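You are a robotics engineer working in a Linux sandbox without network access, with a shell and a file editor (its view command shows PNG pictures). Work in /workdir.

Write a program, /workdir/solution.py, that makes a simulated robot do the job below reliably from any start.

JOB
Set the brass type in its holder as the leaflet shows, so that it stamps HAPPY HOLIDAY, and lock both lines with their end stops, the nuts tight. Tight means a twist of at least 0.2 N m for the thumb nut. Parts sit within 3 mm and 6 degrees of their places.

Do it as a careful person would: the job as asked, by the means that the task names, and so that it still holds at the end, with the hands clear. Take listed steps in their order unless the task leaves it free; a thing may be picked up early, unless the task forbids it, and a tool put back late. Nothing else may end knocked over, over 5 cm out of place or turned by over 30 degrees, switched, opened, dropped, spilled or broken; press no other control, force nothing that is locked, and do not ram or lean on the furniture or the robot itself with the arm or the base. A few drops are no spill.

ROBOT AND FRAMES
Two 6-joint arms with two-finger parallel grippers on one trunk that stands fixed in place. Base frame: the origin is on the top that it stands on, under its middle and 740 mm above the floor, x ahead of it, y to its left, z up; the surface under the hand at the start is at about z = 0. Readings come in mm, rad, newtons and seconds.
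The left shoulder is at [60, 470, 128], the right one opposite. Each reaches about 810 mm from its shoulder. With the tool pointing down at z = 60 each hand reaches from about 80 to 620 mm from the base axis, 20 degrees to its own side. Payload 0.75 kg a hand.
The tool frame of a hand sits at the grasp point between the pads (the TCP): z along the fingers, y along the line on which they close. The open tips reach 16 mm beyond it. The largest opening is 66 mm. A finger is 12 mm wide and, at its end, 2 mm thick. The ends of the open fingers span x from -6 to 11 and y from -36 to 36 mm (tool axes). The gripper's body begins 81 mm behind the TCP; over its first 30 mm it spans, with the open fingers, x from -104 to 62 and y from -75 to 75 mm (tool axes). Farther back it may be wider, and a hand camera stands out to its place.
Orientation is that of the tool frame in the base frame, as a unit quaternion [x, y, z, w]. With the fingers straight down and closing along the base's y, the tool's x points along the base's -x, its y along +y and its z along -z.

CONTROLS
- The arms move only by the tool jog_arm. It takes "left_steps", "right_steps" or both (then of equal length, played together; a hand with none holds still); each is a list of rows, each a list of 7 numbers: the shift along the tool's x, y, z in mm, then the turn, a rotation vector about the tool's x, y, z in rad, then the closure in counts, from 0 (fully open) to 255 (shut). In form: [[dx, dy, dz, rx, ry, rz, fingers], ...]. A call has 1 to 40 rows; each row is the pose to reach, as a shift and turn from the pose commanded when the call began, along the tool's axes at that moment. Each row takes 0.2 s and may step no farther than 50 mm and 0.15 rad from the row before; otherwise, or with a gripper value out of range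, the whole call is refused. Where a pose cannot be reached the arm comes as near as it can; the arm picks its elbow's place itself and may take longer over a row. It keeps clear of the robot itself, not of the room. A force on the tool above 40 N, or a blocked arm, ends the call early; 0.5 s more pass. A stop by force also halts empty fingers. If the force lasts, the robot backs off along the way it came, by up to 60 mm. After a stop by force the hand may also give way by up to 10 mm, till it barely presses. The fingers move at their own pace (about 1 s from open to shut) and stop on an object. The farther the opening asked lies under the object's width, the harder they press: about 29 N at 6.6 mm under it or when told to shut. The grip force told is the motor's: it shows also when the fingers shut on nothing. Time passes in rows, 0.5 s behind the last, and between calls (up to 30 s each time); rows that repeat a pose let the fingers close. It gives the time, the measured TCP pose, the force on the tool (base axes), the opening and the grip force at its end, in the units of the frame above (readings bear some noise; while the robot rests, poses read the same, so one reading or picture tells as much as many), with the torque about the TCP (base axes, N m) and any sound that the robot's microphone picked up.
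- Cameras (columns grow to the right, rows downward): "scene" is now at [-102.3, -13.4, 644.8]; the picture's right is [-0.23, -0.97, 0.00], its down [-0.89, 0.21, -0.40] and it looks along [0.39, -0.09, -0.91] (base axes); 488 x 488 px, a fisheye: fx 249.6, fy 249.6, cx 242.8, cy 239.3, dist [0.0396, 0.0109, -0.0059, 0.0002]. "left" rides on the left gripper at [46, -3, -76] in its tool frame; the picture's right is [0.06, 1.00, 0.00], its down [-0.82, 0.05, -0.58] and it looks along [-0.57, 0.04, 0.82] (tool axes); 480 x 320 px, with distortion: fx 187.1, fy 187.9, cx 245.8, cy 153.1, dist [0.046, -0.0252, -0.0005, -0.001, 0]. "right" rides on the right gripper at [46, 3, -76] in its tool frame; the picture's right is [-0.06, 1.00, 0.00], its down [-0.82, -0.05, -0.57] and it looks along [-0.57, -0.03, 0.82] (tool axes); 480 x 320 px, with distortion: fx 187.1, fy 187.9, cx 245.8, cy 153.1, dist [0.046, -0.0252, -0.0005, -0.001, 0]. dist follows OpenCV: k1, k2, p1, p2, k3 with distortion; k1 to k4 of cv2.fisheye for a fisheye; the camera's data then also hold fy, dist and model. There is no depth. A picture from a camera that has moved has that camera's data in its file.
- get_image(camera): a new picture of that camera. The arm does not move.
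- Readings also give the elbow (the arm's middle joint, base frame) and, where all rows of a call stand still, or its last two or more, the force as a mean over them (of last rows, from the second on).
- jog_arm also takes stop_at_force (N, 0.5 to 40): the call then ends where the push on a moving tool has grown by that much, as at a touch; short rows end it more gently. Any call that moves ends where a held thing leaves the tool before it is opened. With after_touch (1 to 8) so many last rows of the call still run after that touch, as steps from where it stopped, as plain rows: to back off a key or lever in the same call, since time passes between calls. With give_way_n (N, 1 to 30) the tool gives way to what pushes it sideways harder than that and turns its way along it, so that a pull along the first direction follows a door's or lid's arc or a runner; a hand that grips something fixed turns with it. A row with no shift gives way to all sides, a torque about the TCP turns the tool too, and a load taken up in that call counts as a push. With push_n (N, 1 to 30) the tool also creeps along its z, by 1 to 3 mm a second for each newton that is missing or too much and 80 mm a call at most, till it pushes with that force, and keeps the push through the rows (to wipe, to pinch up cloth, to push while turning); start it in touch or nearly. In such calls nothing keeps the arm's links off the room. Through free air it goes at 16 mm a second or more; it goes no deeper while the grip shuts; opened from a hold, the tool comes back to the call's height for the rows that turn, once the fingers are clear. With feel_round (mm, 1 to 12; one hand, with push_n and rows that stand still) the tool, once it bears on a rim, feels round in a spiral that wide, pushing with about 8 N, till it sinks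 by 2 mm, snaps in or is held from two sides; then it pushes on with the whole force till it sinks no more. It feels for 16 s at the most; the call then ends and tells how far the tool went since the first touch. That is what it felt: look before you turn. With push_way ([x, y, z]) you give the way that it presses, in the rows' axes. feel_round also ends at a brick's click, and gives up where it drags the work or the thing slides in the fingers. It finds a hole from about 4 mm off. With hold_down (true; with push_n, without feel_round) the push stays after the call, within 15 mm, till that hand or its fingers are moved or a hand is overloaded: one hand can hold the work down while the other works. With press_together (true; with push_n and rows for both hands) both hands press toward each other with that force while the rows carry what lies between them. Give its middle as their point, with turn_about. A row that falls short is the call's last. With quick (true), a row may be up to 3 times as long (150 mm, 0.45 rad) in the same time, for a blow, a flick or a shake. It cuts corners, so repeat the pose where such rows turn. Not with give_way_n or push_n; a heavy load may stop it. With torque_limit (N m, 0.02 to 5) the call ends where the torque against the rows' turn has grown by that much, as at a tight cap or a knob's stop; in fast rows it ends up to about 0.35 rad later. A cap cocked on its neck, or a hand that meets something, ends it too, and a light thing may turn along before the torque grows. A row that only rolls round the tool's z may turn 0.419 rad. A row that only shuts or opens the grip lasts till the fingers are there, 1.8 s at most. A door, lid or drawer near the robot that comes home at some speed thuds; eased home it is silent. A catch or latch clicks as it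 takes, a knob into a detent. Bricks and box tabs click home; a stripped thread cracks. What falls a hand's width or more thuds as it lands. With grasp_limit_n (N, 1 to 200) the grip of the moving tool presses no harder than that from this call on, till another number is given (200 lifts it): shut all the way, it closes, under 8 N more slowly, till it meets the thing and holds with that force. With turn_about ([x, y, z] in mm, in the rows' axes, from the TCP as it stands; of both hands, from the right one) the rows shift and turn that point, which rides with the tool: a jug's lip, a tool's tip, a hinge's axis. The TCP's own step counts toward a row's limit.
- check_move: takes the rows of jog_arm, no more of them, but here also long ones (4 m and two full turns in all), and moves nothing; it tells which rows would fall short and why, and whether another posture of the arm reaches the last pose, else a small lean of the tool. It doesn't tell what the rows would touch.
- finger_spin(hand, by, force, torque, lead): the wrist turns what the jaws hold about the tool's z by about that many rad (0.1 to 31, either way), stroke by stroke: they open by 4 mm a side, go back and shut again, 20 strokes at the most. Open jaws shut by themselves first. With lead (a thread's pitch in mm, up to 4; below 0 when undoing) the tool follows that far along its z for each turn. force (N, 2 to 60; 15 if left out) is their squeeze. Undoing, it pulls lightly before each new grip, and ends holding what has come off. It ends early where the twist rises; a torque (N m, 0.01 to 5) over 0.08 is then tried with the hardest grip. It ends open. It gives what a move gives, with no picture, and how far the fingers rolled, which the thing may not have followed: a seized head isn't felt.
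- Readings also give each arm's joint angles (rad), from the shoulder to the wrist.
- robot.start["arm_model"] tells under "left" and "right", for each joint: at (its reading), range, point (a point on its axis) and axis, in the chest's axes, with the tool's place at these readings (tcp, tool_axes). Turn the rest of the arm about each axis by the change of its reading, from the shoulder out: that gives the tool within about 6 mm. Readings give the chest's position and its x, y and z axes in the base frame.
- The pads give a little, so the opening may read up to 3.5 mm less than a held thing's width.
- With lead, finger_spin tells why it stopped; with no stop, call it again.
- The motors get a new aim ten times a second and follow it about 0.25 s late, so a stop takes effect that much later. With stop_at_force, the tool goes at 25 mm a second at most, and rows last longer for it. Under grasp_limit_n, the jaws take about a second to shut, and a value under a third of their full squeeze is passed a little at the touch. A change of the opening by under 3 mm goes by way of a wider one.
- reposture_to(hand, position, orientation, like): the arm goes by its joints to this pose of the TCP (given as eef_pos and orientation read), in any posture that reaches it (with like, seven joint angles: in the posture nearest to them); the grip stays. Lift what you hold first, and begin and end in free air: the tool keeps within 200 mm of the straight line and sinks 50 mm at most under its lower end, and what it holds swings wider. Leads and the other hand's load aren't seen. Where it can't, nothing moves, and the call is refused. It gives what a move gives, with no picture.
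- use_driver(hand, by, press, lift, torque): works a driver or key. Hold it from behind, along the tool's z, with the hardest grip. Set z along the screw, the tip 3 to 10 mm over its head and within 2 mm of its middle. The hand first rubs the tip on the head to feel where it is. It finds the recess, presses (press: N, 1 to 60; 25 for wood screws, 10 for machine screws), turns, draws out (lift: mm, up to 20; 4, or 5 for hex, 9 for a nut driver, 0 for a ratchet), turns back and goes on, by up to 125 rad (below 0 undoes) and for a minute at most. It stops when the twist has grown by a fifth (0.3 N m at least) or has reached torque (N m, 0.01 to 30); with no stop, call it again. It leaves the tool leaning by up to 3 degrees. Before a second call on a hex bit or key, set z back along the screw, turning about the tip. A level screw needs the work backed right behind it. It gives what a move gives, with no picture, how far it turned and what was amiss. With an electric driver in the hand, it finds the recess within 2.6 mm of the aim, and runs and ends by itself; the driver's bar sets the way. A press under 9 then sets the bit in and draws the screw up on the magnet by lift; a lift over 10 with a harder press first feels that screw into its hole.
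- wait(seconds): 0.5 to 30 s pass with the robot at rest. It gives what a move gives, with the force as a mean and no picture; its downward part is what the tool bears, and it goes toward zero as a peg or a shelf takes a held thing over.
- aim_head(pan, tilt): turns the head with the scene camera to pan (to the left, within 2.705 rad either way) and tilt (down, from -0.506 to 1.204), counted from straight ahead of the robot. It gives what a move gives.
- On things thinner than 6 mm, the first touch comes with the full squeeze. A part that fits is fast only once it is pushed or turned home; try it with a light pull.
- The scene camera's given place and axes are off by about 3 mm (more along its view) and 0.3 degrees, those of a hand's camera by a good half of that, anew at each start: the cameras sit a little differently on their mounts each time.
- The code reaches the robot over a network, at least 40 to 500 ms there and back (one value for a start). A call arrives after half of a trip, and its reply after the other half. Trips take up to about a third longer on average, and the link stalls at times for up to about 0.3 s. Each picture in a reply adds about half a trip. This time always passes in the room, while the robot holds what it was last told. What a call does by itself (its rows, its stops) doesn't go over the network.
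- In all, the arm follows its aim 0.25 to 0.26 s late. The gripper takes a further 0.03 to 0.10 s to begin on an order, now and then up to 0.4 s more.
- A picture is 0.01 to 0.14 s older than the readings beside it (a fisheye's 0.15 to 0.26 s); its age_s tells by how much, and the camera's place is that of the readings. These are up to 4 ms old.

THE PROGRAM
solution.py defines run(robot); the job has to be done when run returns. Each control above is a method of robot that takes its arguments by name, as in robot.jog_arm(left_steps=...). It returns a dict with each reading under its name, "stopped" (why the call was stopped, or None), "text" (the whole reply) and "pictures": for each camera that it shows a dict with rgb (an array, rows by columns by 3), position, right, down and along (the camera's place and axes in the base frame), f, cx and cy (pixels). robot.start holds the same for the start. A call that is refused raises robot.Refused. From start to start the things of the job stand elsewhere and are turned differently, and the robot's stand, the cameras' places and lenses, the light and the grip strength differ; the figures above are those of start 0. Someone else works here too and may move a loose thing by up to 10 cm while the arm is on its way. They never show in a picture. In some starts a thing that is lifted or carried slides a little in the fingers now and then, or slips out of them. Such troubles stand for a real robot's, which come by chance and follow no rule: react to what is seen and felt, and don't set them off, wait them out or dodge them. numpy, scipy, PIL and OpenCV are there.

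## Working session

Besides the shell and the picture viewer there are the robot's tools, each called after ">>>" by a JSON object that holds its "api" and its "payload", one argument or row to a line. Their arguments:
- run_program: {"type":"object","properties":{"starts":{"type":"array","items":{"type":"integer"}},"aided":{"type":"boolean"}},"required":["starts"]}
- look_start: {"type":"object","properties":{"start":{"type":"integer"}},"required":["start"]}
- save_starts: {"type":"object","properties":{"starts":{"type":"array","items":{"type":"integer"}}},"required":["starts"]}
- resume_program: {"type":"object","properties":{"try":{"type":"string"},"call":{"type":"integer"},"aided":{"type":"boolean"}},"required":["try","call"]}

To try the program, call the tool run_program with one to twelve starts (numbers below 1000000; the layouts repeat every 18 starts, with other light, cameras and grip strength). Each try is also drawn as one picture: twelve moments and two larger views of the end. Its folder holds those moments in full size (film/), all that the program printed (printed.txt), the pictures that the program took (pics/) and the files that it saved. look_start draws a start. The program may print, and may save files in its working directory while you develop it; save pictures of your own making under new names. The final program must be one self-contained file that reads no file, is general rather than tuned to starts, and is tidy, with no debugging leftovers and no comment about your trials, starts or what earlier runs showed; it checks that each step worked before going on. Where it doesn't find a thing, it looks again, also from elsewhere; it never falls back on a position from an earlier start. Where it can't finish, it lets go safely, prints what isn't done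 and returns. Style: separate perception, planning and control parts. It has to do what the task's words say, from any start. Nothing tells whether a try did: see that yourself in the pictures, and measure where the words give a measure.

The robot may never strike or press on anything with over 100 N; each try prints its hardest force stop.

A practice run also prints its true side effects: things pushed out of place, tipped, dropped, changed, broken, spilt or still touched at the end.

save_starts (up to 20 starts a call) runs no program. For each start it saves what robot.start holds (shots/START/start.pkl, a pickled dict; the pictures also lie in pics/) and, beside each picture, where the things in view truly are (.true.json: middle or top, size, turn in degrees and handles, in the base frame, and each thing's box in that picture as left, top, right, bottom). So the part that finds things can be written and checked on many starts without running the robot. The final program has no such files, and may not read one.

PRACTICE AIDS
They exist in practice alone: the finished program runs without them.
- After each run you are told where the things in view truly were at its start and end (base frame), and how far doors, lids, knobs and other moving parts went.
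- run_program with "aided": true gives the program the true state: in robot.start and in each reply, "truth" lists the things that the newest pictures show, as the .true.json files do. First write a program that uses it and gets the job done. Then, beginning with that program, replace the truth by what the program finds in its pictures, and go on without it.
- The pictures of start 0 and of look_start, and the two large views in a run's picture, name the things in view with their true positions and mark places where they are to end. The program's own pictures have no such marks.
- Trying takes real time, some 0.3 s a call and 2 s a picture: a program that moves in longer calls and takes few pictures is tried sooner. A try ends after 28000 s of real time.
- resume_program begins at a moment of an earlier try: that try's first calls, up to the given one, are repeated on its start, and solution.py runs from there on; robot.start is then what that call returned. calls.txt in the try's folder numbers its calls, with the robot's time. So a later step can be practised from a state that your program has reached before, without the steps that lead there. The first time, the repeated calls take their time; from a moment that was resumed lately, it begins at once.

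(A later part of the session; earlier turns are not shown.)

```bash
cd /workdir; cat src/2_pictures.py
```

```text
# =============================================================================
# Perception: pictures
# =============================================================================

TABLE_COLOUR = np.array([90, 150, 115], np.float32)


def sample(image, pixels):
    """An image's values at any array of (column, row) pairs."""
    count = pixels[..., 0].size
    padded = np.zeros((count + -count % 256, 2), np.float32)
    padded[:count] = pixels.reshape(-1, 2)
    values = cv2.remap(image, padded.reshape(-1, 256, 2), None, cv2.INTER_LINEAR,
                       borderMode=cv2.BORDER_REPLICATE)
    return values.reshape(-1, *image.shape[2:])[:count].reshape(pixels.shape[:-1] + image.shape[2:])


def disc(diameter):
    return cv2.getStructuringElement(cv2.MORPH_ELLIPSE, (diameter, diameter))


def opened(mask, diameter):
    return cv2.morphologyEx(mask.astype(np.uint8), cv2.MORPH_OPEN, disc(diameter)) > 0


def closed(mask, diameter):
    return cv2.morphologyEx(mask.astype(np.uint8), cv2.MORPH_CLOSE, disc(diameter)) > 0


def grown(mask, diameter):
    return cv2.dilate(mask.astype(np.uint8), disc(diameter)) > 0


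def regions(mask):
    """The (column, row) pairs of each connected region, the largest first."""
    count, labels = cv2.connectedComponents(mask.astype(np.uint8))
    found = [np.argwhere(labels == label)[:, ::-1] for label in range(1, count)]
    return sorted(found, key=len, reverse=True)


def grid(half_x, half_y, step):
    """Points in a frame's x-y plane, in rows along x."""
    x, y = (np.arange(-round(half / step), round(half / step) + 1) * step
            for half in (half_x, half_y))
    return np.stack([*np.meshgrid(x, y), np.zeros((len(y), len(x)))], -1)


def rectangles(points, mask):
    """The pose and size of the rectangle round each region of a grid, its longer side along x."""
    for cells in regions(mask):
        region = points[cells[:, 1], cells[:, 0]]
        corners = cv2.boxPoints(cv2.minAreaRect(np.float32(region[:, :2])))
        short, long = sorted(np.diff(corners[:3], axis=0), key=np.linalg.norm)
        size = np.linalg.norm([long, short], axis=1) + apart(points[0, 0], points[0, 1])
        yield level(*corners.mean(0), region[0, 2], np.arctan2(long[1], long[0])), size


class Picture:
    """A picture with its camera's lens and pose."""

    def __init__(self, data):
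        self.pose = picture_pose(data)
        self.focal = np.array([data["f"], data.get("fy", data["f"])])
        self.centre = np.array([data["cx"], data["cy"]])
        self.lens = np.array(data["dist"], float)
        self.fisheye = data["model"] == "fisheye"
        self.rgb = np.asarray(data["rgb"], np.float32) + 4
        red, green, blue = np.moveaxis(self.rgb, -1, 0)
        self.channel = {"light": 0.35 * red + 0.6 * green + 0.05 * blue, "yellow": red - blue,
                        "colour": np.minimum(np.log(green / red), 0.4)}

    def project(self, points):
        x, y, z = np.moveaxis(carry(inverse(self.pose), points), -1, 0)
        if self.fisheye:
            radius = np.hypot(x, y) + 1e-9
            angle = np.arctan2(radius, z)
            scale = angle * np.polyval([*self.lens[3::-1], 1], angle ** 2) / radius
            return np.stack([x * scale, y * scale], -1) * self.focal + self.centre
        z = np.maximum(z, 0.55 * np.hypot(x, y) + 1e-9)
        x, y = x / z, y / z
        k1, k2, p1, p2, k3 = self.lens
        r2 = x * x + y * y
        scale = 1 + r2 * (k1 + r2 * (k2 + r2 * k3))
        return np.stack([x * scale + 2 * p1 * x * y + p2 * (r2 + 2 * x * x),
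                         y * scale + 2 * p2 * x * y + p1 * (r2 + 2 * y * y)],
                        -1) * self.focal + self.centre

    def read(self, image, points):
        return sample(image, self.project(points))


class HandPicture(Picture):
    """A hand camera's picture. Its pose is put right by the Atlas."""

    def __init__(self, data, side, chain, opening):
        super().__init__(data)
        self.side, self.opening, self.mount = side, opening, chain.mount
        self.joints = chain.joints(self.pose @ inverse(chain.mount))

    def range_to(self, point):
        return np.linalg.norm(point - self.pose[:3, 3])

    def shows(self, points):
        """Whether all these points lie in the picture and clear of the fingers."""
        pixels = self.project(points)
        eye = self.mount[:3, 3]
        rays = carry(inverse(self.pose), points) @ self.mount[:3, :3].T
        past_the_tips = -rays[:, 0] < 0.41 * rays[:, 2]
        to_fingers_back = np.minimum(1, (eye[0] + 8) / np.maximum(-rays[:, 0], 1))
        between = np.abs(eye[1] + rays[:, 1] * to_fingers_back) < self.opening / 2
        return bool(np.all(past_the_tips | between) and np.all(pixels > 1)
                    and np.all(pixels < np.array(self.rgb.shape[1::-1]) - 2))

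    def on_plane(self, pixels, height):
        """Where the rays of some pixels meet a level plane; rays that run flat are left out."""
        matrix = np.vstack([np.c_[np.diag(self.focal), self.centre], [0, 0, 1]])
        flat = cv2.undistortPoints(pixels.astype(float)[:, None], matrix, self.lens)[:, 0]
        rays = np.c_[flat, np.ones(len(flat))] @ self.pose[:3, :3].T
        rays = rays[rays[:, 2] < -0.45 * np.linalg.norm(rays, axis=1)]
        return self.pose[:3, 3] + rays * (height - self.pose[2, 3]) / rays[:, 2:]


# =============================================================================
# Perception: flat patterns (glyphs, the holder's words, the holes of stops and nuts)
# =============================================================================

Match = namedtuple("Match", "kind pose score")


class Pattern:
    """A drawing in a frame's x-y plane, compared with pictures within a window.

    The window lies on the drawing's ground, which is `relief` lower.
    """

    STEP, HALF = 0.1, 420

    def __init__(self, kind, window, channel="light", ground=0.0, relief=0.0):
        self.kind, self.window, self.channel, self.relief = kind, window, channel, relief
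        self.image = np.full((2 * self.HALF + 1,) * 2, ground, np.float32)
        self.blurred = {}

    def _cells(self, points):
        return np.round((np.array(points, float) / self.STEP + self.HALF) * 16).astype(np.int32)

    def stroke(self, lines, width, value=1.0):
        cv2.polylines(self.image, [self._cells(line) for line in lines], False, value,
                      round(width / self.STEP), shift=4)
        return self

    def fill(self, outline, value=1.0):
        cv2.fillPoly(self.image, [self._cells(outline)], value, shift=4)
        return self

    def values(self, points, blur):
        blur = round(blur, 1)
        if blur not in self.blurred:
            self.blurred[blur] = cv2.GaussianBlur(self.image, (0, 0), blur / self.STEP)
        return sample(self.blurred[blur], points[..., :2] / self.STEP + self.HALF)

    def outline(self, pose):
        return box_corners(pose, (2 * self.window[0], 2 * self.window[1], 0))

    def _blur(self, picture, pose):
        pixels = 0.7 if self.channel in ("light", "unlike") else 1.3
        return max(0.3, pixels * picture.range_to(pose[:3, 3]) / picture.focal[0])

    def _window(self, picture, pose, margin=0.0):
        """Points of the drawing's plane through which the camera sees the window."""
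        x, y, z = carry(inverse(pose), picture.pose[:3, 3])
        parallax = np.array([x, y, 0]) * self.relief / max(z, 0.7 * np.hypot(x, y))
        return grid(*np.add(self.window, margin), 0.5) + parallax

    def search(self, picture, pose, reach):
        """The best match among shifts of up to `reach` in the pattern's own plane."""
        drawn = self.values(self._window(picture, pose), self._blur(picture, pose))
        points = self._window(picture, pose, reach)
        seen = picture.read(picture.channel[self.channel], carry(pose, points))
        scores = cv2.matchTemplate(seen, drawn, cv2.TM_CCOEFF_NORMED)
        best = np.unravel_index(scores.argmax(), scores.shape)
        y, x = (np.array(best) - (np.array(scores.shape) - 1) / 2) * 0.5
        return Match(self.kind, pose @ frame((x, y, 0)), scores.max())

    def fit(self, picture, pose, free=(0, 1, 2, 5)):
        """Refines a pose. `free` picks from the shifts along and turns about its own axes."""
        local = self._window(picture, pose).reshape(-1, 3)
        drawn = self.values(local, self._blur(picture, pose)).astype(float)
        lighting = np.linalg.qr(np.c_[np.ones(len(local)), local[:, :2], drawn])[0]
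        shading, figure = lighting[:, :3], lighting[:, 3]
        image = picture.channel[self.channel]
        layers = np.dstack([image, *np.gradient(image)[::-1]])
        free = list(free)
        for _ in range(15):
            pixels = picture.project(carry(pose, local))
            seen = sample(layers, pixels).astype(float)
            by_shift = np.stack([np.sum((picture.project(carry(pose, local + 0.1 * axis)) - pixels)
                                        * seen[:, 1:], 1) / 0.1 for axis in np.eye(3)], 1)
            columns = np.c_[seen[:, 0], np.c_[by_shift, np.cross(local, by_shift)][:, free]]
            columns -= shading @ (shading.T @ columns)
            gain = figure @ columns
            score = gain[0] / (np.linalg.norm(columns[:, 0]) + 1e-9) * np.sign(figure @ drawn)
            if score < 0.2:
                break
            slopes = columns[:, 1:] - np.outer(columns[:, 0], gain[1:] / gain[0])
            step = np.zeros(6)
            step[free] = np.linalg.lstsq(slopes, gain[0] * figure - columns[:, 0], rcond=1e-6)[0]
            step /= max(1, np.linalg.norm(step[:3]) / 5, np.linalg.norm(step[3:]) / 0.15)
            pose = pose @ frame(step[:3], turn_matrix(step[3:]))
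            if np.linalg.norm(step[:3]) < 0.02 and np.linalg.norm(step[3:]) < 0.002:
                break
        return Match(self.kind, pose, score)


def arc(x, y, radius_x, radius_y, first=0, last=360):
    angles = np.radians(np.linspace(first, last, 33))
    return list(zip(x + radius_x * np.cos(angles), y + radius_y * np.sin(angles)))


def ring(radius):
    return np.c_[arc(0, 0, radius, radius), np.zeros(33)]


# The strokes of each sign as it reads, in a square from -1 to 1.
STROKES = {
    "<": [[(1, .65), (-1, -.1), (1, -.85)]],
    "A": [[(-1, -1), (0, 1), (1, -1)], [(-.7, -.4), (.7, -.4)]],
    "D": [[(-1, -1), (-1, 1), *arc(-.34, 0, 1.34, 1, 90, -90), (-1, -1)]],
    "E": [[(1, 1), (-1, 1), (-1, -1), (1, -1)], [(-1, 0), (.6, 0)]],
    "F": [[(1, 1), (-1, 1), (-1, -1)], [(-1, 0), (.7, 0)]],
    "H": [[(-1, -1), (-1, 1)], [(1, -1), (1, 1)], [(-1, 0), (1, 0)]],
    "I": [[(0, -1), (0, 1)], [(-1, 1), (1, 1)], [(-1, -1), (1, -1)]],
    "L": [[(-1, 1), (-1, -1), (1, -1)]],
    "N": [[(-1, -1), (-1, 1), (1, -1), (1, 1)]],
    "O": [arc(0, 0, 1, 1)],
    "P": [[(-1, -1), (-1, 1), *arc(0, .42, 1, .58, 90, -90), (-1, -.16)]],
    "R": [[(-1, -1), (-1, 1), *arc(0, .48, .9, .52, 90, -90), (-1, -.04)], [(0, -.04), (1, -1)]],
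    "S": [arc(0, .52, .9, .48, 40, 270) + arc(0, -.48, 1, .52, 90, -145)],
    "T": [[(-1, 1), (1, 1)], [(0, 1), (0, -1)]],
    "Y": [[(-1, 1), (0, -.1), (1, 1)], [(0, -.1), (0, -1)]],
}
GLYPH_HALF_WIDTH = {"A": 6.0, "D": 5.78, "E": 4.5, "H": 5.76, "I": 2.14, "L": 4.3, "N": 6.5,
                    "O": 6.23, "P": 4.73, "Y": 5.48}
STAR = [(0, 8.5), (2, 2), (6.2, 0), (2, -2), (0, -8.5), (-2, -2), (-6.2, 0), (-2, 2)]

# The words on the holder's middle rail: each sign with the x of its left and right side.
RAIL_WORDS = (
    (("E", -111.35, -107.9), ("N", -106.05, -102.55), ("D", -100.35, -96.65)),
    (("<", -90.85, -87.45), ("<", -86.3, -82.85), ("<", -81.75, -78.3)),
    (("F", -72.65, -69.3), ("I", -67.55, -67.55), ("R", -65.5, -61.85), ("S", -60.0, -56.6),
     ("T", -55.2, -51.4)),
    (("L", -47.7, -44.8), ("E", -43.2, -39.8), ("T", -38.5, -34.7), ("T", -33.8, -29.9),
     ("E", -28.5, -25.1), ("R", -23.2, -19.5)),
)


def glyph_pattern(kind):
    pattern = Pattern(kind, (TYPE_WIDTH[kind] / 2 - 1.5, 9.5), relief=GLYPH_RELIEF)
    if kind == "*":
        return pattern.fill(STAR)
    mirrored = (-GLYPH_HALF_WIDTH[kind], 7.22)
    return pattern.stroke([np.multiply(line, mirrored) for line in STROKES[kind]], 2.8)


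def word_pattern(word):
    """A word's pattern, and its place in the holder's frame."""
    first, last = word[0][1], word[-1][2]
    middle = (first + last) / 2
    pattern = Pattern("holder", ((last - first) / 2 + 2, 5.0), ground=1.0)
    for sign, left, right in word:
        scale, shift = ((right - left) / 2, 2.35), ((left + right) / 2 - middle, 0)
        pattern.stroke([np.multiply(line, scale) + shift for line in STROKES[sign]], 0.7, 0.0)
    return pattern, np.array([middle, 0, RAIL_TOP])


GLYPHS = {kind: glyph_pattern(kind) for kind in TYPE_WIDTH}
WORDS = [word_pattern(word) for word in RAIL_WORDS]
NUT = Pattern("nut", (15.0, 15.0), "yellow").fill(arc(0, 0, 12.7, 12.7)).fill(arc(0, 0, 3, 3), 0.3)
STOPS = [Pattern("stop", (38.0, 13.5), channel, ground=1.0).fill(
    [(-35, -10.5), (35, -10.5), (35, 10.5), (-35, 10.5)], 0.0) for channel in ("colour", "light")]
HOLES = {kind: Pattern(kind, (6.0, 6.0), "unlike").fill(arc(0, 0, radius, radius))
         for kind, radius in (("stop", 3.7), ("nut", 3.2))}


class GlyphReader:
    """Finds the standing pieces of type in a hand camera's picture."""

    STEP, RADIUS, PLAY = 0.9, 15, 4

    def __init__(self):
        points = grid(*[self.RADIUS * self.STEP] * 2, self.STEP)
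        self.inside = np.linalg.norm(points, axis=-1) <= self.RADIUS * self.STEP
        self.labels, drawings, windows = [], [], []
        for kind, pattern in GLYPHS.items():
            for yaw in np.radians(np.arange(0, 180 if kind in SAME_WHEN_TURNED else 360, 10)):
                local = points[self.inside] @ rot("z", yaw)
                window = np.all(np.abs(local[:, :2]) < np.add(pattern.window, 0.8), 1)
                drawn = pattern.values(local, 0.8)
                drawn = (drawn - drawn[window].mean()) * window
                self.labels.append((kind, yaw))
                drawings.append(drawn / np.linalg.norm(drawn))
                windows.append(window)
        self.drawings, self.windows = np.float32(drawings).T, np.float32(windows).T

    def read(self, picture, height=26.0):
        found = []
        for spot in self._bright_spots(picture, height):
            fits = [GLYPHS[guess.kind].fit(picture, guess.pose)
                    for guess in self._guesses(picture, spot)]
            best = max(fits, key=lambda match: match.score, default=None)
            if (best and best.score > 0.87 and abs(best.pose[2, 3] - height) < 35
                    and picture.shows(GLYPHS[best.kind].outline(best.pose))
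                    and all(apart(best.pose[:3, 3], other.pose[:3, 3]) > 8 for other in found)):
                found.append(best)
        return found

    @staticmethod
    def _bright_spots(picture, height):
        light = picture.channel["light"]
        ground = cv2.morphologyEx(light, cv2.MORPH_OPEN, disc(13))
        red, green, blue = np.moveaxis(picture.rgb, -1, 0)
        bright = ((light > 1.7 * ground) & (light > 0.85 * np.percentile(light, 80))
                  & (red > 0.85 * green) & (green > 1.08 * blue))
        for pixels in regions(grown(bright, 3)):
            points = picture.on_plane(pixels, height)
            if len(points) > 25:
                middle, size, _ = cv2.minAreaRect(np.float32(points[:, :2]))
                spot = np.array([*middle, height])
                if 10 < max(size) < 38 and picture.range_to(spot) < 250:
                    yield spot

    def _guesses(self, picture, spot):
        """The few kinds that fit best near a spot, each with its rough pose."""
        points = spot + grid(*[(self.RADIUS + self.PLAY) * self.STEP] * 2, self.STEP)
        patch = picture.read(picture.channel["light"], points)
        shifted = np.lib.stride_tricks.sliding_window_view(patch - patch.mean(), self.inside.shape)
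        seen = shifted[:, :, self.inside].reshape(-1, self.inside.sum())
        spread = seen ** 2 @ self.windows - (seen @ self.windows) ** 2 / self.windows.sum(0)
        scores = seen @ self.drawings / np.sqrt(np.maximum(spread, 1))
        shifts = grid(*[self.PLAY * self.STEP] * 2, self.STEP).reshape(-1, 3)
        guesses = {}
        for label in np.argsort(-scores.max(0))[:12]:
            kind, yaw = self.labels[label]
            score = scores[:, label].max()
            if kind not in guesses and score > max(0.45, scores.max() - 0.15):
                pose = level(*(spot + shifts[scores[:, label].argmax()]), yaw)
                guesses[kind] = Match(kind, pose, score)
        return list(guesses.values())[:3]


def find_stop(picture, pose, reach, on_steel=False):
    """A stop that lies within `reach` of a pose, or None."""
    pattern = STOPS[on_steel]
    turned = [pattern.search(picture, pose @ level(0, 0, 0, yaw), reach)
              for yaw in np.radians((-14, -7, 0, 7, 14))]
    match = pattern.fit(picture, max(turned, key=lambda match: match.score).pose, free=(0, 1, 5))
    good = match.score > (0.6 if on_steel else 0.78)
    return match if good and picture.shows(box_corners(match.pose, (74, 25, 0))) else None


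def find_nut(picture, pose, reach):
    """A nut that lies within `reach` of a pose, or None."""
    match = NUT.fit(picture, NUT.search(picture, pose, reach).pose, free=(0, 1))
    face = picture.read(picture.rgb, carry(match.pose, ring(8)))
    good = match.score > 0.85 and np.all(face[:, 0] > 1.5 * face[:, 2])
    return match if good and picture.shows(NUT.outline(match.pose)) else None


def find_mark(picture, kind, pose, free=(0, 1)):
    """How a part's glyph or hole lies from where a pose has it, or None if it is not near."""
    if kind in HOLES:
        face = np.median(picture.read(picture.rgb, carry(pose, ring(7))), 0)
        picture.channel["unlike"] = np.minimum(
            np.linalg.norm(np.log(picture.rgb / face), axis=-1), 0.6)
    pattern, least = (HOLES[kind], 0.7) if kind in HOLES else (GLYPHS[kind], 0.82)
    match = pattern.fit(picture, pattern.search(picture, pose, 5).pose, free)
    return inverse(pose) @ match.pose if match.score > least else None


def find_blocks(picture, point, reach, known):
    """The rectangles round blocks of brass near a point that are none of the known parts."""
    red, green, blue = np.moveaxis(np.log(picture.rgb), -1, 0)
    brass = np.float32((red + green) / 2 - blue > 0.7)
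    for part in known:
        if apart(part.state, point) < reach + 60:
            corners = picture.project(box_corners(raised(part.pose, 1.5), np.add(part.size, 3)))
            cv2.fillConvexPoly(brass, cv2.convexHull(np.int32(corners.round())), 0.0)
    points = point + grid(reach, reach, 0.5)
    mask = opened(closed(picture.read(brass, points) > 0.5, 5), 13)
    return [(pose, size) for pose, size in rectangles(points, mask)
            if 15 < size[0] < 45 and size[1] > 7 and picture.shows(box_corners(pose, (*size, 0)))]


def find_side_glyph(picture, face, kinds):
    """The glyph on a lying block's side: `face` lies at that side's foot, with x pointing out.

    Gives the kind, the block's width and height, and the height of the glyph's middle.
    """
    found = []
    for kind, quarters in itertools.product(kinds, range(4)):
        width, height = SIZE[kind][:2][::-1] if quarters % 2 else SIZE[kind][:2]
        upright = rot("z", np.pi / 2) @ rot("x", np.pi / 2) @ rot("z", quarters * np.pi / 2)
        pose, pattern = face @ frame((0, 0, height / 2), upright), GLYPHS[kind]
        match = pattern.fit(picture, pattern.search(picture, pose, 6).pose, free=(0, 1, 5))
        found.append((match.score, kind, width, height, match.pose[2, 3]))
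    return max(found)[1:] if max(found)[0] > 0.78 else None


def find_words(picture, holder, reach):
    """The holder's words that a picture shows, as (place in the holder's frame, match)."""
    found = []
    for pattern, place in WORDS:
        pose = holder @ frame(place)
        if picture.range_to(pose[:3, 3]) < 190 and picture.shows(pattern.outline(pose)):
            match = pattern.fit(picture, pattern.search(picture, pose, reach).pose, free=(0, 1))
            if match.score > 0.7 and picture.shows(pattern.outline(match.pose)):
                found.append((place, match))
    shifts = np.array([match.pose[:3, 3] - carry(holder, place) for place, match in found])
    agreeing = [word for word, shift in zip(found, shifts)
                if np.sum(np.linalg.norm(shifts - shift, axis=1) < 2.0) > 1]
    return found if reach < 4 else agreeing
```

```bash
cd /workdir; cat dev.py hooks.py tr.sh crop.py pics.py ed.py t24.py; ls runs
```

```text
"""Development wrapper: traces to trace.txt, checkpoints for resume_program."""
import sys, os, pickle, time, traceback, json, importlib.util
import numpy as np
np.set_printoptions(suppress=True, linewidth=200, precision=2)
spec = importlib.util.spec_from_file_location('prog', '/workdir/prog.py'); prog = importlib.util.module_from_spec(spec); sys.modules['prog'] = prog; spec.loader.exec_module(prog)
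from prog import *
F = None; R = None; T0 = time.time(); CAP = float(open('/workdir/cap.txt').read())
def T(*a):
    print('[%d %.0fs]' % (R.n, R.t), *a, file=F, flush=True)
class Proxy:
    def __init__(s, robot): s.r = robot; s.n = 0; s.t = 0; s.start = robot.start; s.Refused = robot.Refused; s.truth = None
    def __getattr__(s, name):
        f = getattr(s.r, name)
        def call(**kw):
            if time.time() - T0 > CAP: raise SystemExit('dev time cap')
            s.n += 1
            rep = f(**kw); s.t = rep.get('time_s', s.t); s.last = rep
            if rep.get('truth'): s.truth = rep['truth']
            if rep.get('stopped') or name in ('finger_spin',): T('REPLY', name, rep['stopped'], '|', ' / '.join(l for l in rep['text'].split('\n') if not l.startswith(('left', 'right', 'chest', 'head', 'time'))))
            elif 'sound' in rep.get('text', '') or 'heard' in rep.get('text', ''): T('SOUND', [l for l in rep['text'].split('\n') if 'sound' in l or 'heard' in l])
            return rep
        return call
def wrapm(cls, name, before=None, after=None):
    if not hasattr(cls, name): return
    f = getattr(cls, name)
    def g(*a, **k):
        c = before(*a, **k) if before else None
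        r = f(*a, **k)
        if after: after(r, c, *a, **k)
        return r
    setattr(cls, name, g)
def d(R_): return np.degrees(turn_vector(R_))
def ps(P): return '%s yaw %.0f' % (P[:3, 3].round(1), np.degrees(yaw_of(P)))
def _robots(job, robot):
    job.robot = job.scout.robot = robot
    for a in job.scout.arms.values(): a.robot = robot
def checkpoint(job, tag):
    saved = job.robot; rd = job.atlas.reader; job.atlas.reader = None; _robots(job, None)
    tb = job.atlas.table
    if not hasattr(tb, 'file'):
        tb.file = os.path.abspath('table_%d.pkl' % R.n); pickle.dump(tb, open(tb.file, 'wb'))
    job.atlas.table = tb.file
    pickle.dump(job, open('ck_%d.pkl' % R.n, 'wb'))
    job.atlas.reader = rd; job.atlas.table = tb; _robots(job, saved)
    T('=== checkpoint', tag)
def restore(path, robot=None):
    job = pickle.load(open(path, 'rb')); job.atlas.reader = GlyphReader(); job.atlas.table = pickle.load(open(job.atlas.table, 'rb'))
    _robots(job, robot)
    return job
def install():
    exec(open('/workdir/hooks.py').read(), globals())
def run(robot):
    global F, R
    F = open('trace.txt', 'w'); R = Proxy(robot); install(); t0 = time.time()
    cfg = json.load(open('/workdir/resume.json')) if os.path.exists('/workdir/resume.json') else {}
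    try:
        if robot.start.get('time_s', 0) > 1 and cfg:
            import shutil; shutil.copy('/workdir/runs/%s/start.pkl' % cfg['try'], 'start.pkl')
            R.n = cfg['call']; job = restore('/workdir/runs/%s/ck_%d.pkl' % (cfg['try'], cfg['call']), R)
            globals().update(job=job, robot=R); exec(cfg.get('code', 'job.work(); job.finish()'), globals())
        else:
            pickle.dump(robot.start, open('start.pkl', 'wb')); prog.run(R)
    except BaseException:
        T(traceback.format_exc()); print(traceback.format_exc().strip().split(chr(10))[-1][:200])
    print('calls', R.n, 'sim %.0f' % R.t, 'real %.0f' % (time.time() - t0))
def _adv(job, index):
    checkpoint(job, '%d %s' % (index, job.slots[index].kind))
wrapm(Job, 'advance', before=_adv)
wrapm(Job, 'start_afresh', before=lambda job: checkpoint(job, 'afresh'))
wrapm(Job, 'finish', before=lambda job: checkpoint(job, 'finish'))
def _held(ok, c, s, m):
    if ok: T('  held opening', s.arm.opening, 'hold-plan', s.load.grasp.hold[:3, 3] - m.grasp.hold[:3, 3], d(s.load.grasp.hold[:3, :3] @ m.grasp.hold[:3, :3].T))
    else: T('  REPLAN')
wrapm(Setter, 'pick', before=lambda s, m: T('pick', m.side, m.part.kind, m.part.posture, ps(m.start), 'tilt', m.grasp.tilt, 'gap', m.grasp.gap, 'cost %.1f' % m.grasp.cost, 'final' if m.final else 'relay ' + ps(m.goal)), after=_held)
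wrapm(Setter, 'put_aside', before=lambda s: T('ASIDE'))
wrapm(Setter, 'insert', after=lambda r, c, *a: T('  inserted', r))
wrapm(Setter, 'tighten', after=lambda r, c, *a: T('  tight', r)); Setter.tighten = staticmethod(Setter.tighten)
wrapm(Scout, 'examine', after=lambda r, c, s, h: T('EXAMINE', h.state, [(p.kind, p.state, np.round(p.size, 1)) for p in s.atlas.parts if p.posture != 'standing']))
wrapm(Scout, 'view_table', after=lambda r, c, s: T('TABLE parts', ''.join(p.kind[0] for p in s.atlas.parts), 'unexplained', [(h.kind, h.state[:2].round()) for h in s.atlas.unexplained()] if s.atlas.parts else len(s.atlas.hints)))
wrapm(Job, 'prepare', after=lambda r, c, s: T('SURVEY parts', ''.join(sorted(p.kind[0] for p in s.atlas.parts)), 'unexplained', [(h.kind, h.state[:2].round()) for h in s.atlas.unexplained()]))
wrapm(Arm, 'settle', before=lambda a, goal, point=PINCH, tolerance=.35: (R.n, a.miss(goal, point)),
      after=lambda r, c, a, goal, point=PINCH, tolerance=.35: T('  settle', c[1], '->', a.miss(goal, point), d(goal[:3, :3] @ a.pose[:3, :3].T), 'n', R.n - c[0]))
wrapm(Arm, 'go', after=lambda r, c, a, goal, *x, **k: T('  go z %.1f miss(holder axes)' % goal[2, 3], a.miss(goal) @ a.atlas.holder.pose[:3, :3], d(goal[:3, :3] @ a.pose[:3, :3].T), 'F', R.last.get(a.side + '_contact_force'), 'op', a.opening) if goal[2, 3] < 84 else None)
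wrapm(Arm, 'roll', after=lambda r, c, a, angle, *x, **k: T('  roll %.2f' % angle, r if r is None else '%.2f' % r, 'q6 %.2f' % a.joints[5], carry(inverse(a.atlas.holder.pose), carry(a.pose, (0, 0, 12))), 'op', a.opening))
def _pic(p, c, a):
    T('  picture', a.side, ps(a.pose))
    pickle.dump((p.side, p.opening, p.pose, p.joints, a.pose), open('pic_%d.pkl' % R.n, 'wb'))
wrapm(Arm, 'picture', after=_pic)
wrapm(Atlas, 'absorb', after=lambda r, c, A, p, **k: T('  seen', ''.join(q.kind if len(q.kind) == 1 else '(%s)' % q.kind for q in r), 'parts', len(A.parts), 'unexpl', len(A.unexplained()), 'words', A.words_seen(p.side), 'off', np.degrees(A.offsets(p.side)), A.errors[p.side][6:9], 'holder', A.holder.state[:2], '%.2f' % np.degrees(A.holder.state[3])))
_fit = Pattern.fit
def _pfit(s, *a, **k):
    m = _fit(s, *a, **k); Pattern.last = m.score; return m
Pattern.fit = _pfit
wrapm(prog, 'find_mark', after=lambda m, c, pic, kind, *a: T('  mark', kind, '%.2f' % Pattern.last, None if m is None else (m[:2, 3], '%.1f' % np.degrees(yaw_of(m)))))
wrapm(prog, 'find_stop', after=lambda m, c, pic, pose, reach, on_steel=False: on_steel and T('  mark stop-set', '%.2f' % Pattern.last, None if m is None else ((inverse(pose) @ m.pose)[:2, 3], '%.1f' % np.degrees(yaw_of(inverse(pose) @ m.pose)))))
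wrapm(prog, 'find_blocks', after=lambda r, c, *a: T('  blocks', [(ps(p), s) for p, s in r]))
wrapm(prog, 'find_side_glyph', after=lambda r, c, *a: T('  side glyph', r))
_mi = Mishap.__init__
def _mishap(s, *a):
    _mi(s, *a); T('MISHAP', *a)
Mishap.__init__ = _mishap
START = int(os.getcwd().split('start')[-1])
_plan = json.load(open('/workdir/plan.json')).get(str(START))
if _plan: wrapm(Job, 'work', before=lambda job: exec(_plan, globals(), dict(job=job)))
#!/bin/bash
# tr.sh run [from-call] [to-call] [exclude-regex]
awk -v a=${2:-0} -v b=${3:-99999} '{n=substr($1,2)+0; if ($1 ~ /^\[/) k=(n>=a&&n<=b); if (k) print}' /workdir/runs/$1/trace.txt | grep -Ev "${4:-picture|  seen|~~|\^\^}" | sed -E 's/array//g; s/ +/ /g; s/\[ /[/g; s/ \]/]/g; s/miss\(holder axes\)/miss/' | cut -c1-${W:-190}
import sys,cv2,numpy as np,glob,pics
# crop.py out run cols x0 y0 w h scale calls...
out,run,cols,x0,y0,w,h,sc=sys.argv[1],sys.argv[2],*map(int,sys.argv[3:8]),float(sys.argv[8]); ims=[]
for c in sys.argv[9:]:
    f=pics.files(run)[int(c)]; im=cv2.imread(f)[y0:y0+h,x0:x0+w]
    im=(255*(im/255.)**0.75).astype(np.uint8)
    im=cv2.resize(im,None,fx=sc,fy=sc,interpolation=cv2.INTER_CUBIC); cv2.putText(im,c,(5,20),0,.6,(0,0,255),2); ims.append(im)
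while len(ims)%cols: ims.append(ims[0]*0)
cv2.imwrite(out,np.vstack([np.hstack(ims[i:i+cols]) for i in range(0,len(ims),cols)]))
import glob,os,json,pickle,cv2,numpy as np
def files(run):
    calls=[int(l.split()[0]) for l in open(f'/workdir/runs/{run}/calls.txt') if 'get_image' in l]
    fs=sorted((f for f in glob.glob(f'/workdir/runs/{run}/pics/*.png') if not os.path.basename(f).startswith('000')),key=lambda f:int(os.path.basename(f).split('_')[0]))
    return dict(zip(calls[::-1],fs[::-1]))
def load(run,c):
    """HandPicture with the corrected pose that the run had, and the tool pose."""
    import prog
    f=files(run)[c]; d=json.load(open(f[:-4]+'.json')); d['rgb']=cv2.imread(f)[...,::-1]
    if 'scene' in f: return prog.Picture(d)
    side,op,pose,joints,tool=pickle.load(open(f'/workdir/runs/{run}/pic_{c}.pkl','rb'))
    sp=f'/workdir/runs/{run}/start.pkl'
    st=pickle.load(open(sp if os.path.exists(sp) else open(f'/workdir/runs/{run}/origin.txt').read(),'rb'))
    p=prog.HandPicture(d,side,prog.Chain(st,side),op); p.pose=pose; p.tool=tool
    return p
def sub(p,*pairs):
    p='/workdir/'+p; s=open(p).read()
    for a,b in zip(pairs[::2],pairs[1::2]):
        assert s.count(a)==1,(p,a,s.count(a)); s=s.replace(a,b)
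    open(p,'w').write(s)
def between(p,first,last,new):
    """Replaces from the start of `first` up to the start of `last`."""
    p='/workdir/'+p; s=open(p).read(); assert s.count(first)==1,(first,s.count(first)); i=s.index(first); j=s.index(last,i+1) if last else len(s)
    open(p,'w').write(s[:i]+new+s[j:])
# offline smoke test of the planner with a saved survey
import pickle,time,glob
from prog import *
import pics
np.set_printoptions(suppress=True,linewidth=170,precision=2)
run='010_start3'
st=pickle.load(open(f'runs/{run}/start.pkl','rb'))
A=Atlas({s:Chain(st,s) for s in SIDES}); P=Planner(A)
for c,f in sorted(pics.files(run).items()):
    if c>81: break
    p=pics.load(run,c)
    if 'scene' in f: A.take_table(TableView(p)); print(A.holder.state,len(A.hints),A.table.trays[0])
    else: A.absorb(p)
print(''.join(sorted(p.kind[0] for p in A.parts)),[(h.kind,h.state) for h in A.unexplained()])
for i,slot in enumerate(job_slots()):
    t=time.time(); m=next(P.moves([p for p in A.parts if p.kind==slot.kind],slot),None)
    print(slot.kind,m and (m.side,m.final,m.grasp.tilt,m.grasp.gap),'%.1fs'%(time.time()-t))
    if slot.kind=='nut': print(P.stroke(m.side,P.on_nut(m.side,slot)))
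    if m: A.forget(m.part); A.seated[i]=Part.at(slot.kind,A.holder.pose@slot.place)
for h,w in ((10,22),(22,10),(18,22)):
    b=Part('I',[250,-20,h,1.],(23.,w,h),'lying'); A.parts.append(b); m=next(P.moves([b],job_slots()[0]),None); print(m and (m.side,m.grasp.tilt,m.goal)); A.parts.remove(b)
print(len(P.hiding_places()))
002_start4
003_start0
004_start0
005_start0
006_start4
006_start9
007_start0
007_start4
007_start9
008_start9
009_start1
010_start3
010_start5
011_start3
012_start3
013_start3
014_start0
014_start1
014_start12
014_start2
014_start3
014_start4
014_start5
014_start7
```

```bash
cd /workdir; ./tr.sh 014_start0 205 300 "~~|\^\^" | head -120; grep -n "" runs/014_start0/calls.txt | sed -n 236,262p | cut -c1-200
```

```text
[205 666s] go z 46.1 miss [1.21 0.01 2.37] [-0.44 -0.08 0.19] F [0.8, 1.8, -2.7] op 21.4
[208 672s] settle [0.03 -1.31 2.37] -> [-0.18 0.07 0.72] [-0.05 0.03 0.07] n 3
[209 674s] go z 35.1 miss [-0.18 0.4 -2.94] [0.16 0.12 0.13] F [-2.2, 4.5, 3.1] op 21.4
[209 674s] inserted 0.44133519894598905
[210 677s] go z 38.4 miss [5.44 -0.2 0.26] [-1.13 -0.28 -0.75] F [-1.7, 6.3, 4.2] op 21.4
[215 684s] picture left [245.7 42.6 84.7] yaw 91
[215 684s] seen L parts 15 unexpl 2 words 25 off [-0.69 0.41 -0.5 2.94 1.33 1.96] [-0.3 0.66 -1.21] holder [219.51 -26.09] -89.80
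[215 684s] mark P 0.99 (([-0.55, 0.5]), '0.3')
[215 684s] === checkpoint 5 Y
[215 684s] pick right Y standing [206.5 -216.5 27.9] yaw -91 tilt 0 gap 7 cost 0.0 final
[220 707s] picture right [207.1 -214.6 85.5] yaw -91
[220 707s] seen NYY parts 15 unexpl 2 words 15 off [0.89 -0.29 -0.09 -1.46 -0.33 -4.22] [-1.27 0.39 2.] holder [219.48 -26.29] -89.80
[222 712s] go z 49.9 miss [-0.1 0.85 -0.38] [-0.12 -0.05 0.12] F [-0.3, -0.1, -0.7] op 36.0
[222 712s] settle [0.85 0.1 -0.38] -> [0.85 0.1 -0.38] [-0.12 -0.05 0.12] n 0
[223 715s] go z 31.4 miss [-0.51 -0.5 1.] [0.21 0.21 -0.22] F [0.2, 0.9, -2.6] op 36.0
[223 715s] settle [-0.5 0.51 1.] -> [-0.5 0.51 1.] [0.21 0.21 -0.22] n 0
[225 717s] picture right [207.5 -215. 30.5] yaw -90
[225 717s] mark Y 0.99 (([-0.37, 0.43]), '-0.0')
[225 717s] held opening 21.2 hold-plan [-1.51 -0.26 -0.86] [0. -0.21 0.]
[227 723s] picture right [243.7 68.5 58.7] yaw -90
[227 723s] mark Y 0.99 (([-0.03, -0.02]), '-0.0')
[228 726s] go z 46.2 miss [-0.56 -1.58 2.68] [0.23 0.11 0.17] F [6.5, 15.8, 2.5] op 21.2
[234 738s] settle [-1.61 0.61 2.69] -> [-0.38 0.84 0.69] [0.48 0.02 0.11] n 6
[235 740s] go z 35.2 miss [1.16 1.17 -3.47] [-0.27 -0.13 -0.32] F [-0.2, -1.2, 2.7] op 21.2
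[235 740s] inserted 0.9780767414738705
[236 743s] go z 38.9 miss [4.94 1.82 -1.28] [-0.91 0.36 -0.5] F [-0.6, -0.4, -3.8] op 21.2
[241 751s] picture right [242.7 61.4 86.3] yaw -89
[241 751s] seen parts 14 unexpl 2 words 20 off [0.89 -0.32 -0.03 -1.46 -0.37 -4.21] [-1.37 0.4 2.02] holder [219.35 -26.46] -89.81
[241 751s] mark Y 1.00 (([0.01, -0.64]), '0.3')
[241 751s] === checkpoint 6 *
[241 751s] pick right * standing [409.7 -262. 23.] yaw -47 tilt 0 gap 7 cost 0.0 final
[244 765s] picture right [411.6 -260.9 87.8] yaw 133
[244 765s] seen * parts 14 unexpl 2 words 20 off [0.9 -0.33 -0.01 -1.46 -0.38 -4.21] [-1.32 0.42 2.02] holder [219.34 -26.48] -89.81
[246 770s] go z 45.1 miss [-0.05 1.31 1.32] [-0.03 -0.21 -0.26] F [-1.6, -1.2, -2.4] op 36.0
[246 770s] settle [1.31 0.05 1.32] -> [1.31 0.05 1.32] [-0.03 -0.21 -0.26] n 0
[247 772s] go z 26.6 miss [-0.61 1.09 1.22] [0.14 -0.28 -0.24] F [-4.0, -1.6, -2.9] op 36.0
[249 776s] settle [1.09 0.61 1.22] -> [0.26 0.17 0.71] [0.02 -0.08 -0.24] n 2
[251 778s] picture right [410.7 -262.1 26.] yaw 133
[251 778s] mark * 0.99 (([0.91, -0.83]), '-0.0')
[251 778s] held opening 20.8 hold-plan [-0.95 -0.5 -0.6] [0. 0. 0.]
[252 787s] MISHAP no route for the right hand
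[252 787s] === checkpoint afresh
[252 787s] ASIDE
[254 791s] picture right [162.2 -659.4 87.7] yaw 120
[254 791s] seen * parts 14 unexpl 2 words 20 off [0.9 -0.33 -0.01 -1.46 -0.38 -4.21] [-1.32 0.43 2.06] holder [219.33 -26.47] -89.81
[255 795s] go z 31.9 miss [0.3 0.71 -0.14] [0.01 -0.09 -0.01] F [-0.5, -2.2, -2.6] op 20.8
[256 798s] go z 23.9 miss [1.11 0.03 -0.53] [0.1 0.08 0.12] F [-2.0, 2.9, -0.1] op 20.8
[258 801s] SOUND ['heard: thud']
[261 806s] picture right [162.1 -658.8 86.1] yaw 120
[261 806s] seen parts 14 unexpl 3 words 20 off [0.9 -0.33 -0.01 -1.46 -0.38 -4.21] [-1.32 0.43 2.06] holder [219.33 -26.47] -89.81
[264 808s] TABLE parts EHDNYAOLnnIss unexplained [('stop', ([139., -589.]))]
[267 820s] picture right [245.1 -21.1 104.5] yaw -120
[267 820s] seen DO parts 13 unexpl 1 words 20 off [0.9 -0.34 0. -1.45 -0.38 -4.22] [-1.31 0.32 2.1] holder [219.26 -26.54] -89.82
[267 820s] mark * 0.99 (([0.45, 0.34]), '0.4')
[267 820s] mark H 0.99 (([0.24, 0.02]), '0.2')
[267 820s] mark A 0.99 (([0.34, -0.11]), '0.5')
[267 820s] mark P 0.99 (([0.58, -0.11]), '0.3')
[267 820s] mark P 0.99 (([0.52, -0.34]), '-0.2')
[267 820s] mark Y 0.99 (([-0.14, -0.42]), '0.6')
[272 842s] picture left [237.2 26.3 98.9] yaw -150
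[272 842s] seen AL parts 13 unexpl 1 words 27 off [-0.76 0.38 -0.56 2.96 1.37 1.91] [-0.23 0.69 -0.69] holder [219.19 -26.47] -89.80
[272 842s] blocks []
[274 851s] picture left [229.5 90.4 94.2] yaw 120
[274 851s] seen parts 13 unexpl 1 words 30 off [-0.75 0.39 -0.56 2.95 1.37 1.93] [-0.21 0.68 -0.82] holder [219.18 -26.41] -89.80
[274 851s] blocks []
[274 851s] === checkpoint 6 *
[279 866s] TABLE parts EHDNYAOLnnIss unexplained []
[282 884s] picture left [207.3 -0.1 88.7] yaw 0
[282 884s] seen AD parts 13 unexpl 0 words 30 off [-0.75 0.4 -0.56 2.95 1.37 1.93] [-0.19 0.72 -0.82] holder [219.18 -26.41] -89.80
[282 884s] blocks []
[285 897s] picture left [240.6 92.8 83.7] yaw 120
[285 897s] seen parts 13 unexpl 0 words 34 off [-0.74 0.4 -0.56 2.93 1.38 1.96] [-0.18 0.67 -0.91] holder [219.22 -26.34] -89.80
[285 897s] blocks []
[287 902s] picture left [141.6 -0.5 85.9] yaw 180
[287 902s] seen D parts 13 unexpl 0 words 36 off [-0.72 0.41 -0.56 2.92 1.38 1.98] [-0.17 0.62 -0.99] holder [219.24 -26.29] -89.81
[287 902s] blocks []
[289 909s] picture left [120.9 88.2 84.7] yaw 90
[289 909s] seen D(nut) parts 13 unexpl 0 words 36 off [-0.73 0.4 -0.55 2.92 1.39 1.98] [-0.19 0.68 -1.07] holder [219.16 -26.21] -89.81
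[289 909s] blocks []
[292 922s] picture left [350.4 18.5 86.7] yaw -120
[292 922s] seen L parts 13 unexpl 0 words 36 off [-0.73 0.4 -0.55 2.91 1.4 1.98] [-0.18 0.68 -1.07] holder [219.14 -26.19] -89.81
[292 922s] blocks []
[295 938s] picture left [329.1 91.4 84.5] yaw 60
[295 938s] seen parts 13 unexpl 0 words 36 off [-0.73 0.4 -0.55 2.91 1.4 1.98] [-0.18 0.68 -1.07] holder [219.14 -26.19] -89.81
[295 938s] blocks []
[300 959s] picture right [240.1 -91.1 87.5] yaw -120
[300 959s] seen parts 13 unexpl 0 words 20 off [0.92 -0.36 0.01 -1.44 -0.42 -4.21] [-1.37 0.27 2.23] holder [219.14 -26.19] -89.81
[300 959s] blocks []
236:236 743.3 s jog_arm
237:237 744.9 s jog_arm
238:238 746.2 s jog_arm
239:239 749.2 s jog_arm
240:240 751.0 s jog_arm
241:241 751.2 s get_image
242:242 761.1 s jog_arm
243:243 764.6 s jog_arm
244:244 764.9 s get_image
245:245 766.8 s jog_arm
246:246 769.8 s jog_arm
247:247 772.3 s jog_arm
248:248 774.1 s jog_arm
249:249 776.0 s jog_arm
250:250 777.5 s jog_arm
251:251 777.8 s get_image
252:252 786.6 s jog_arm
253:253 791.0 s jog_arm
254:254 791.2 s get_image
255:255 795.0 s jog_arm
256:256 797.7 s jog_arm
257:257 799.3 s jog_arm
258:258 800.6 s jog_arm
259:259 804.0 s jog_arm
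260:260 805.5 s jog_arm
261:261 805.7 s get_image
262:262 807.2 s aim_head
```

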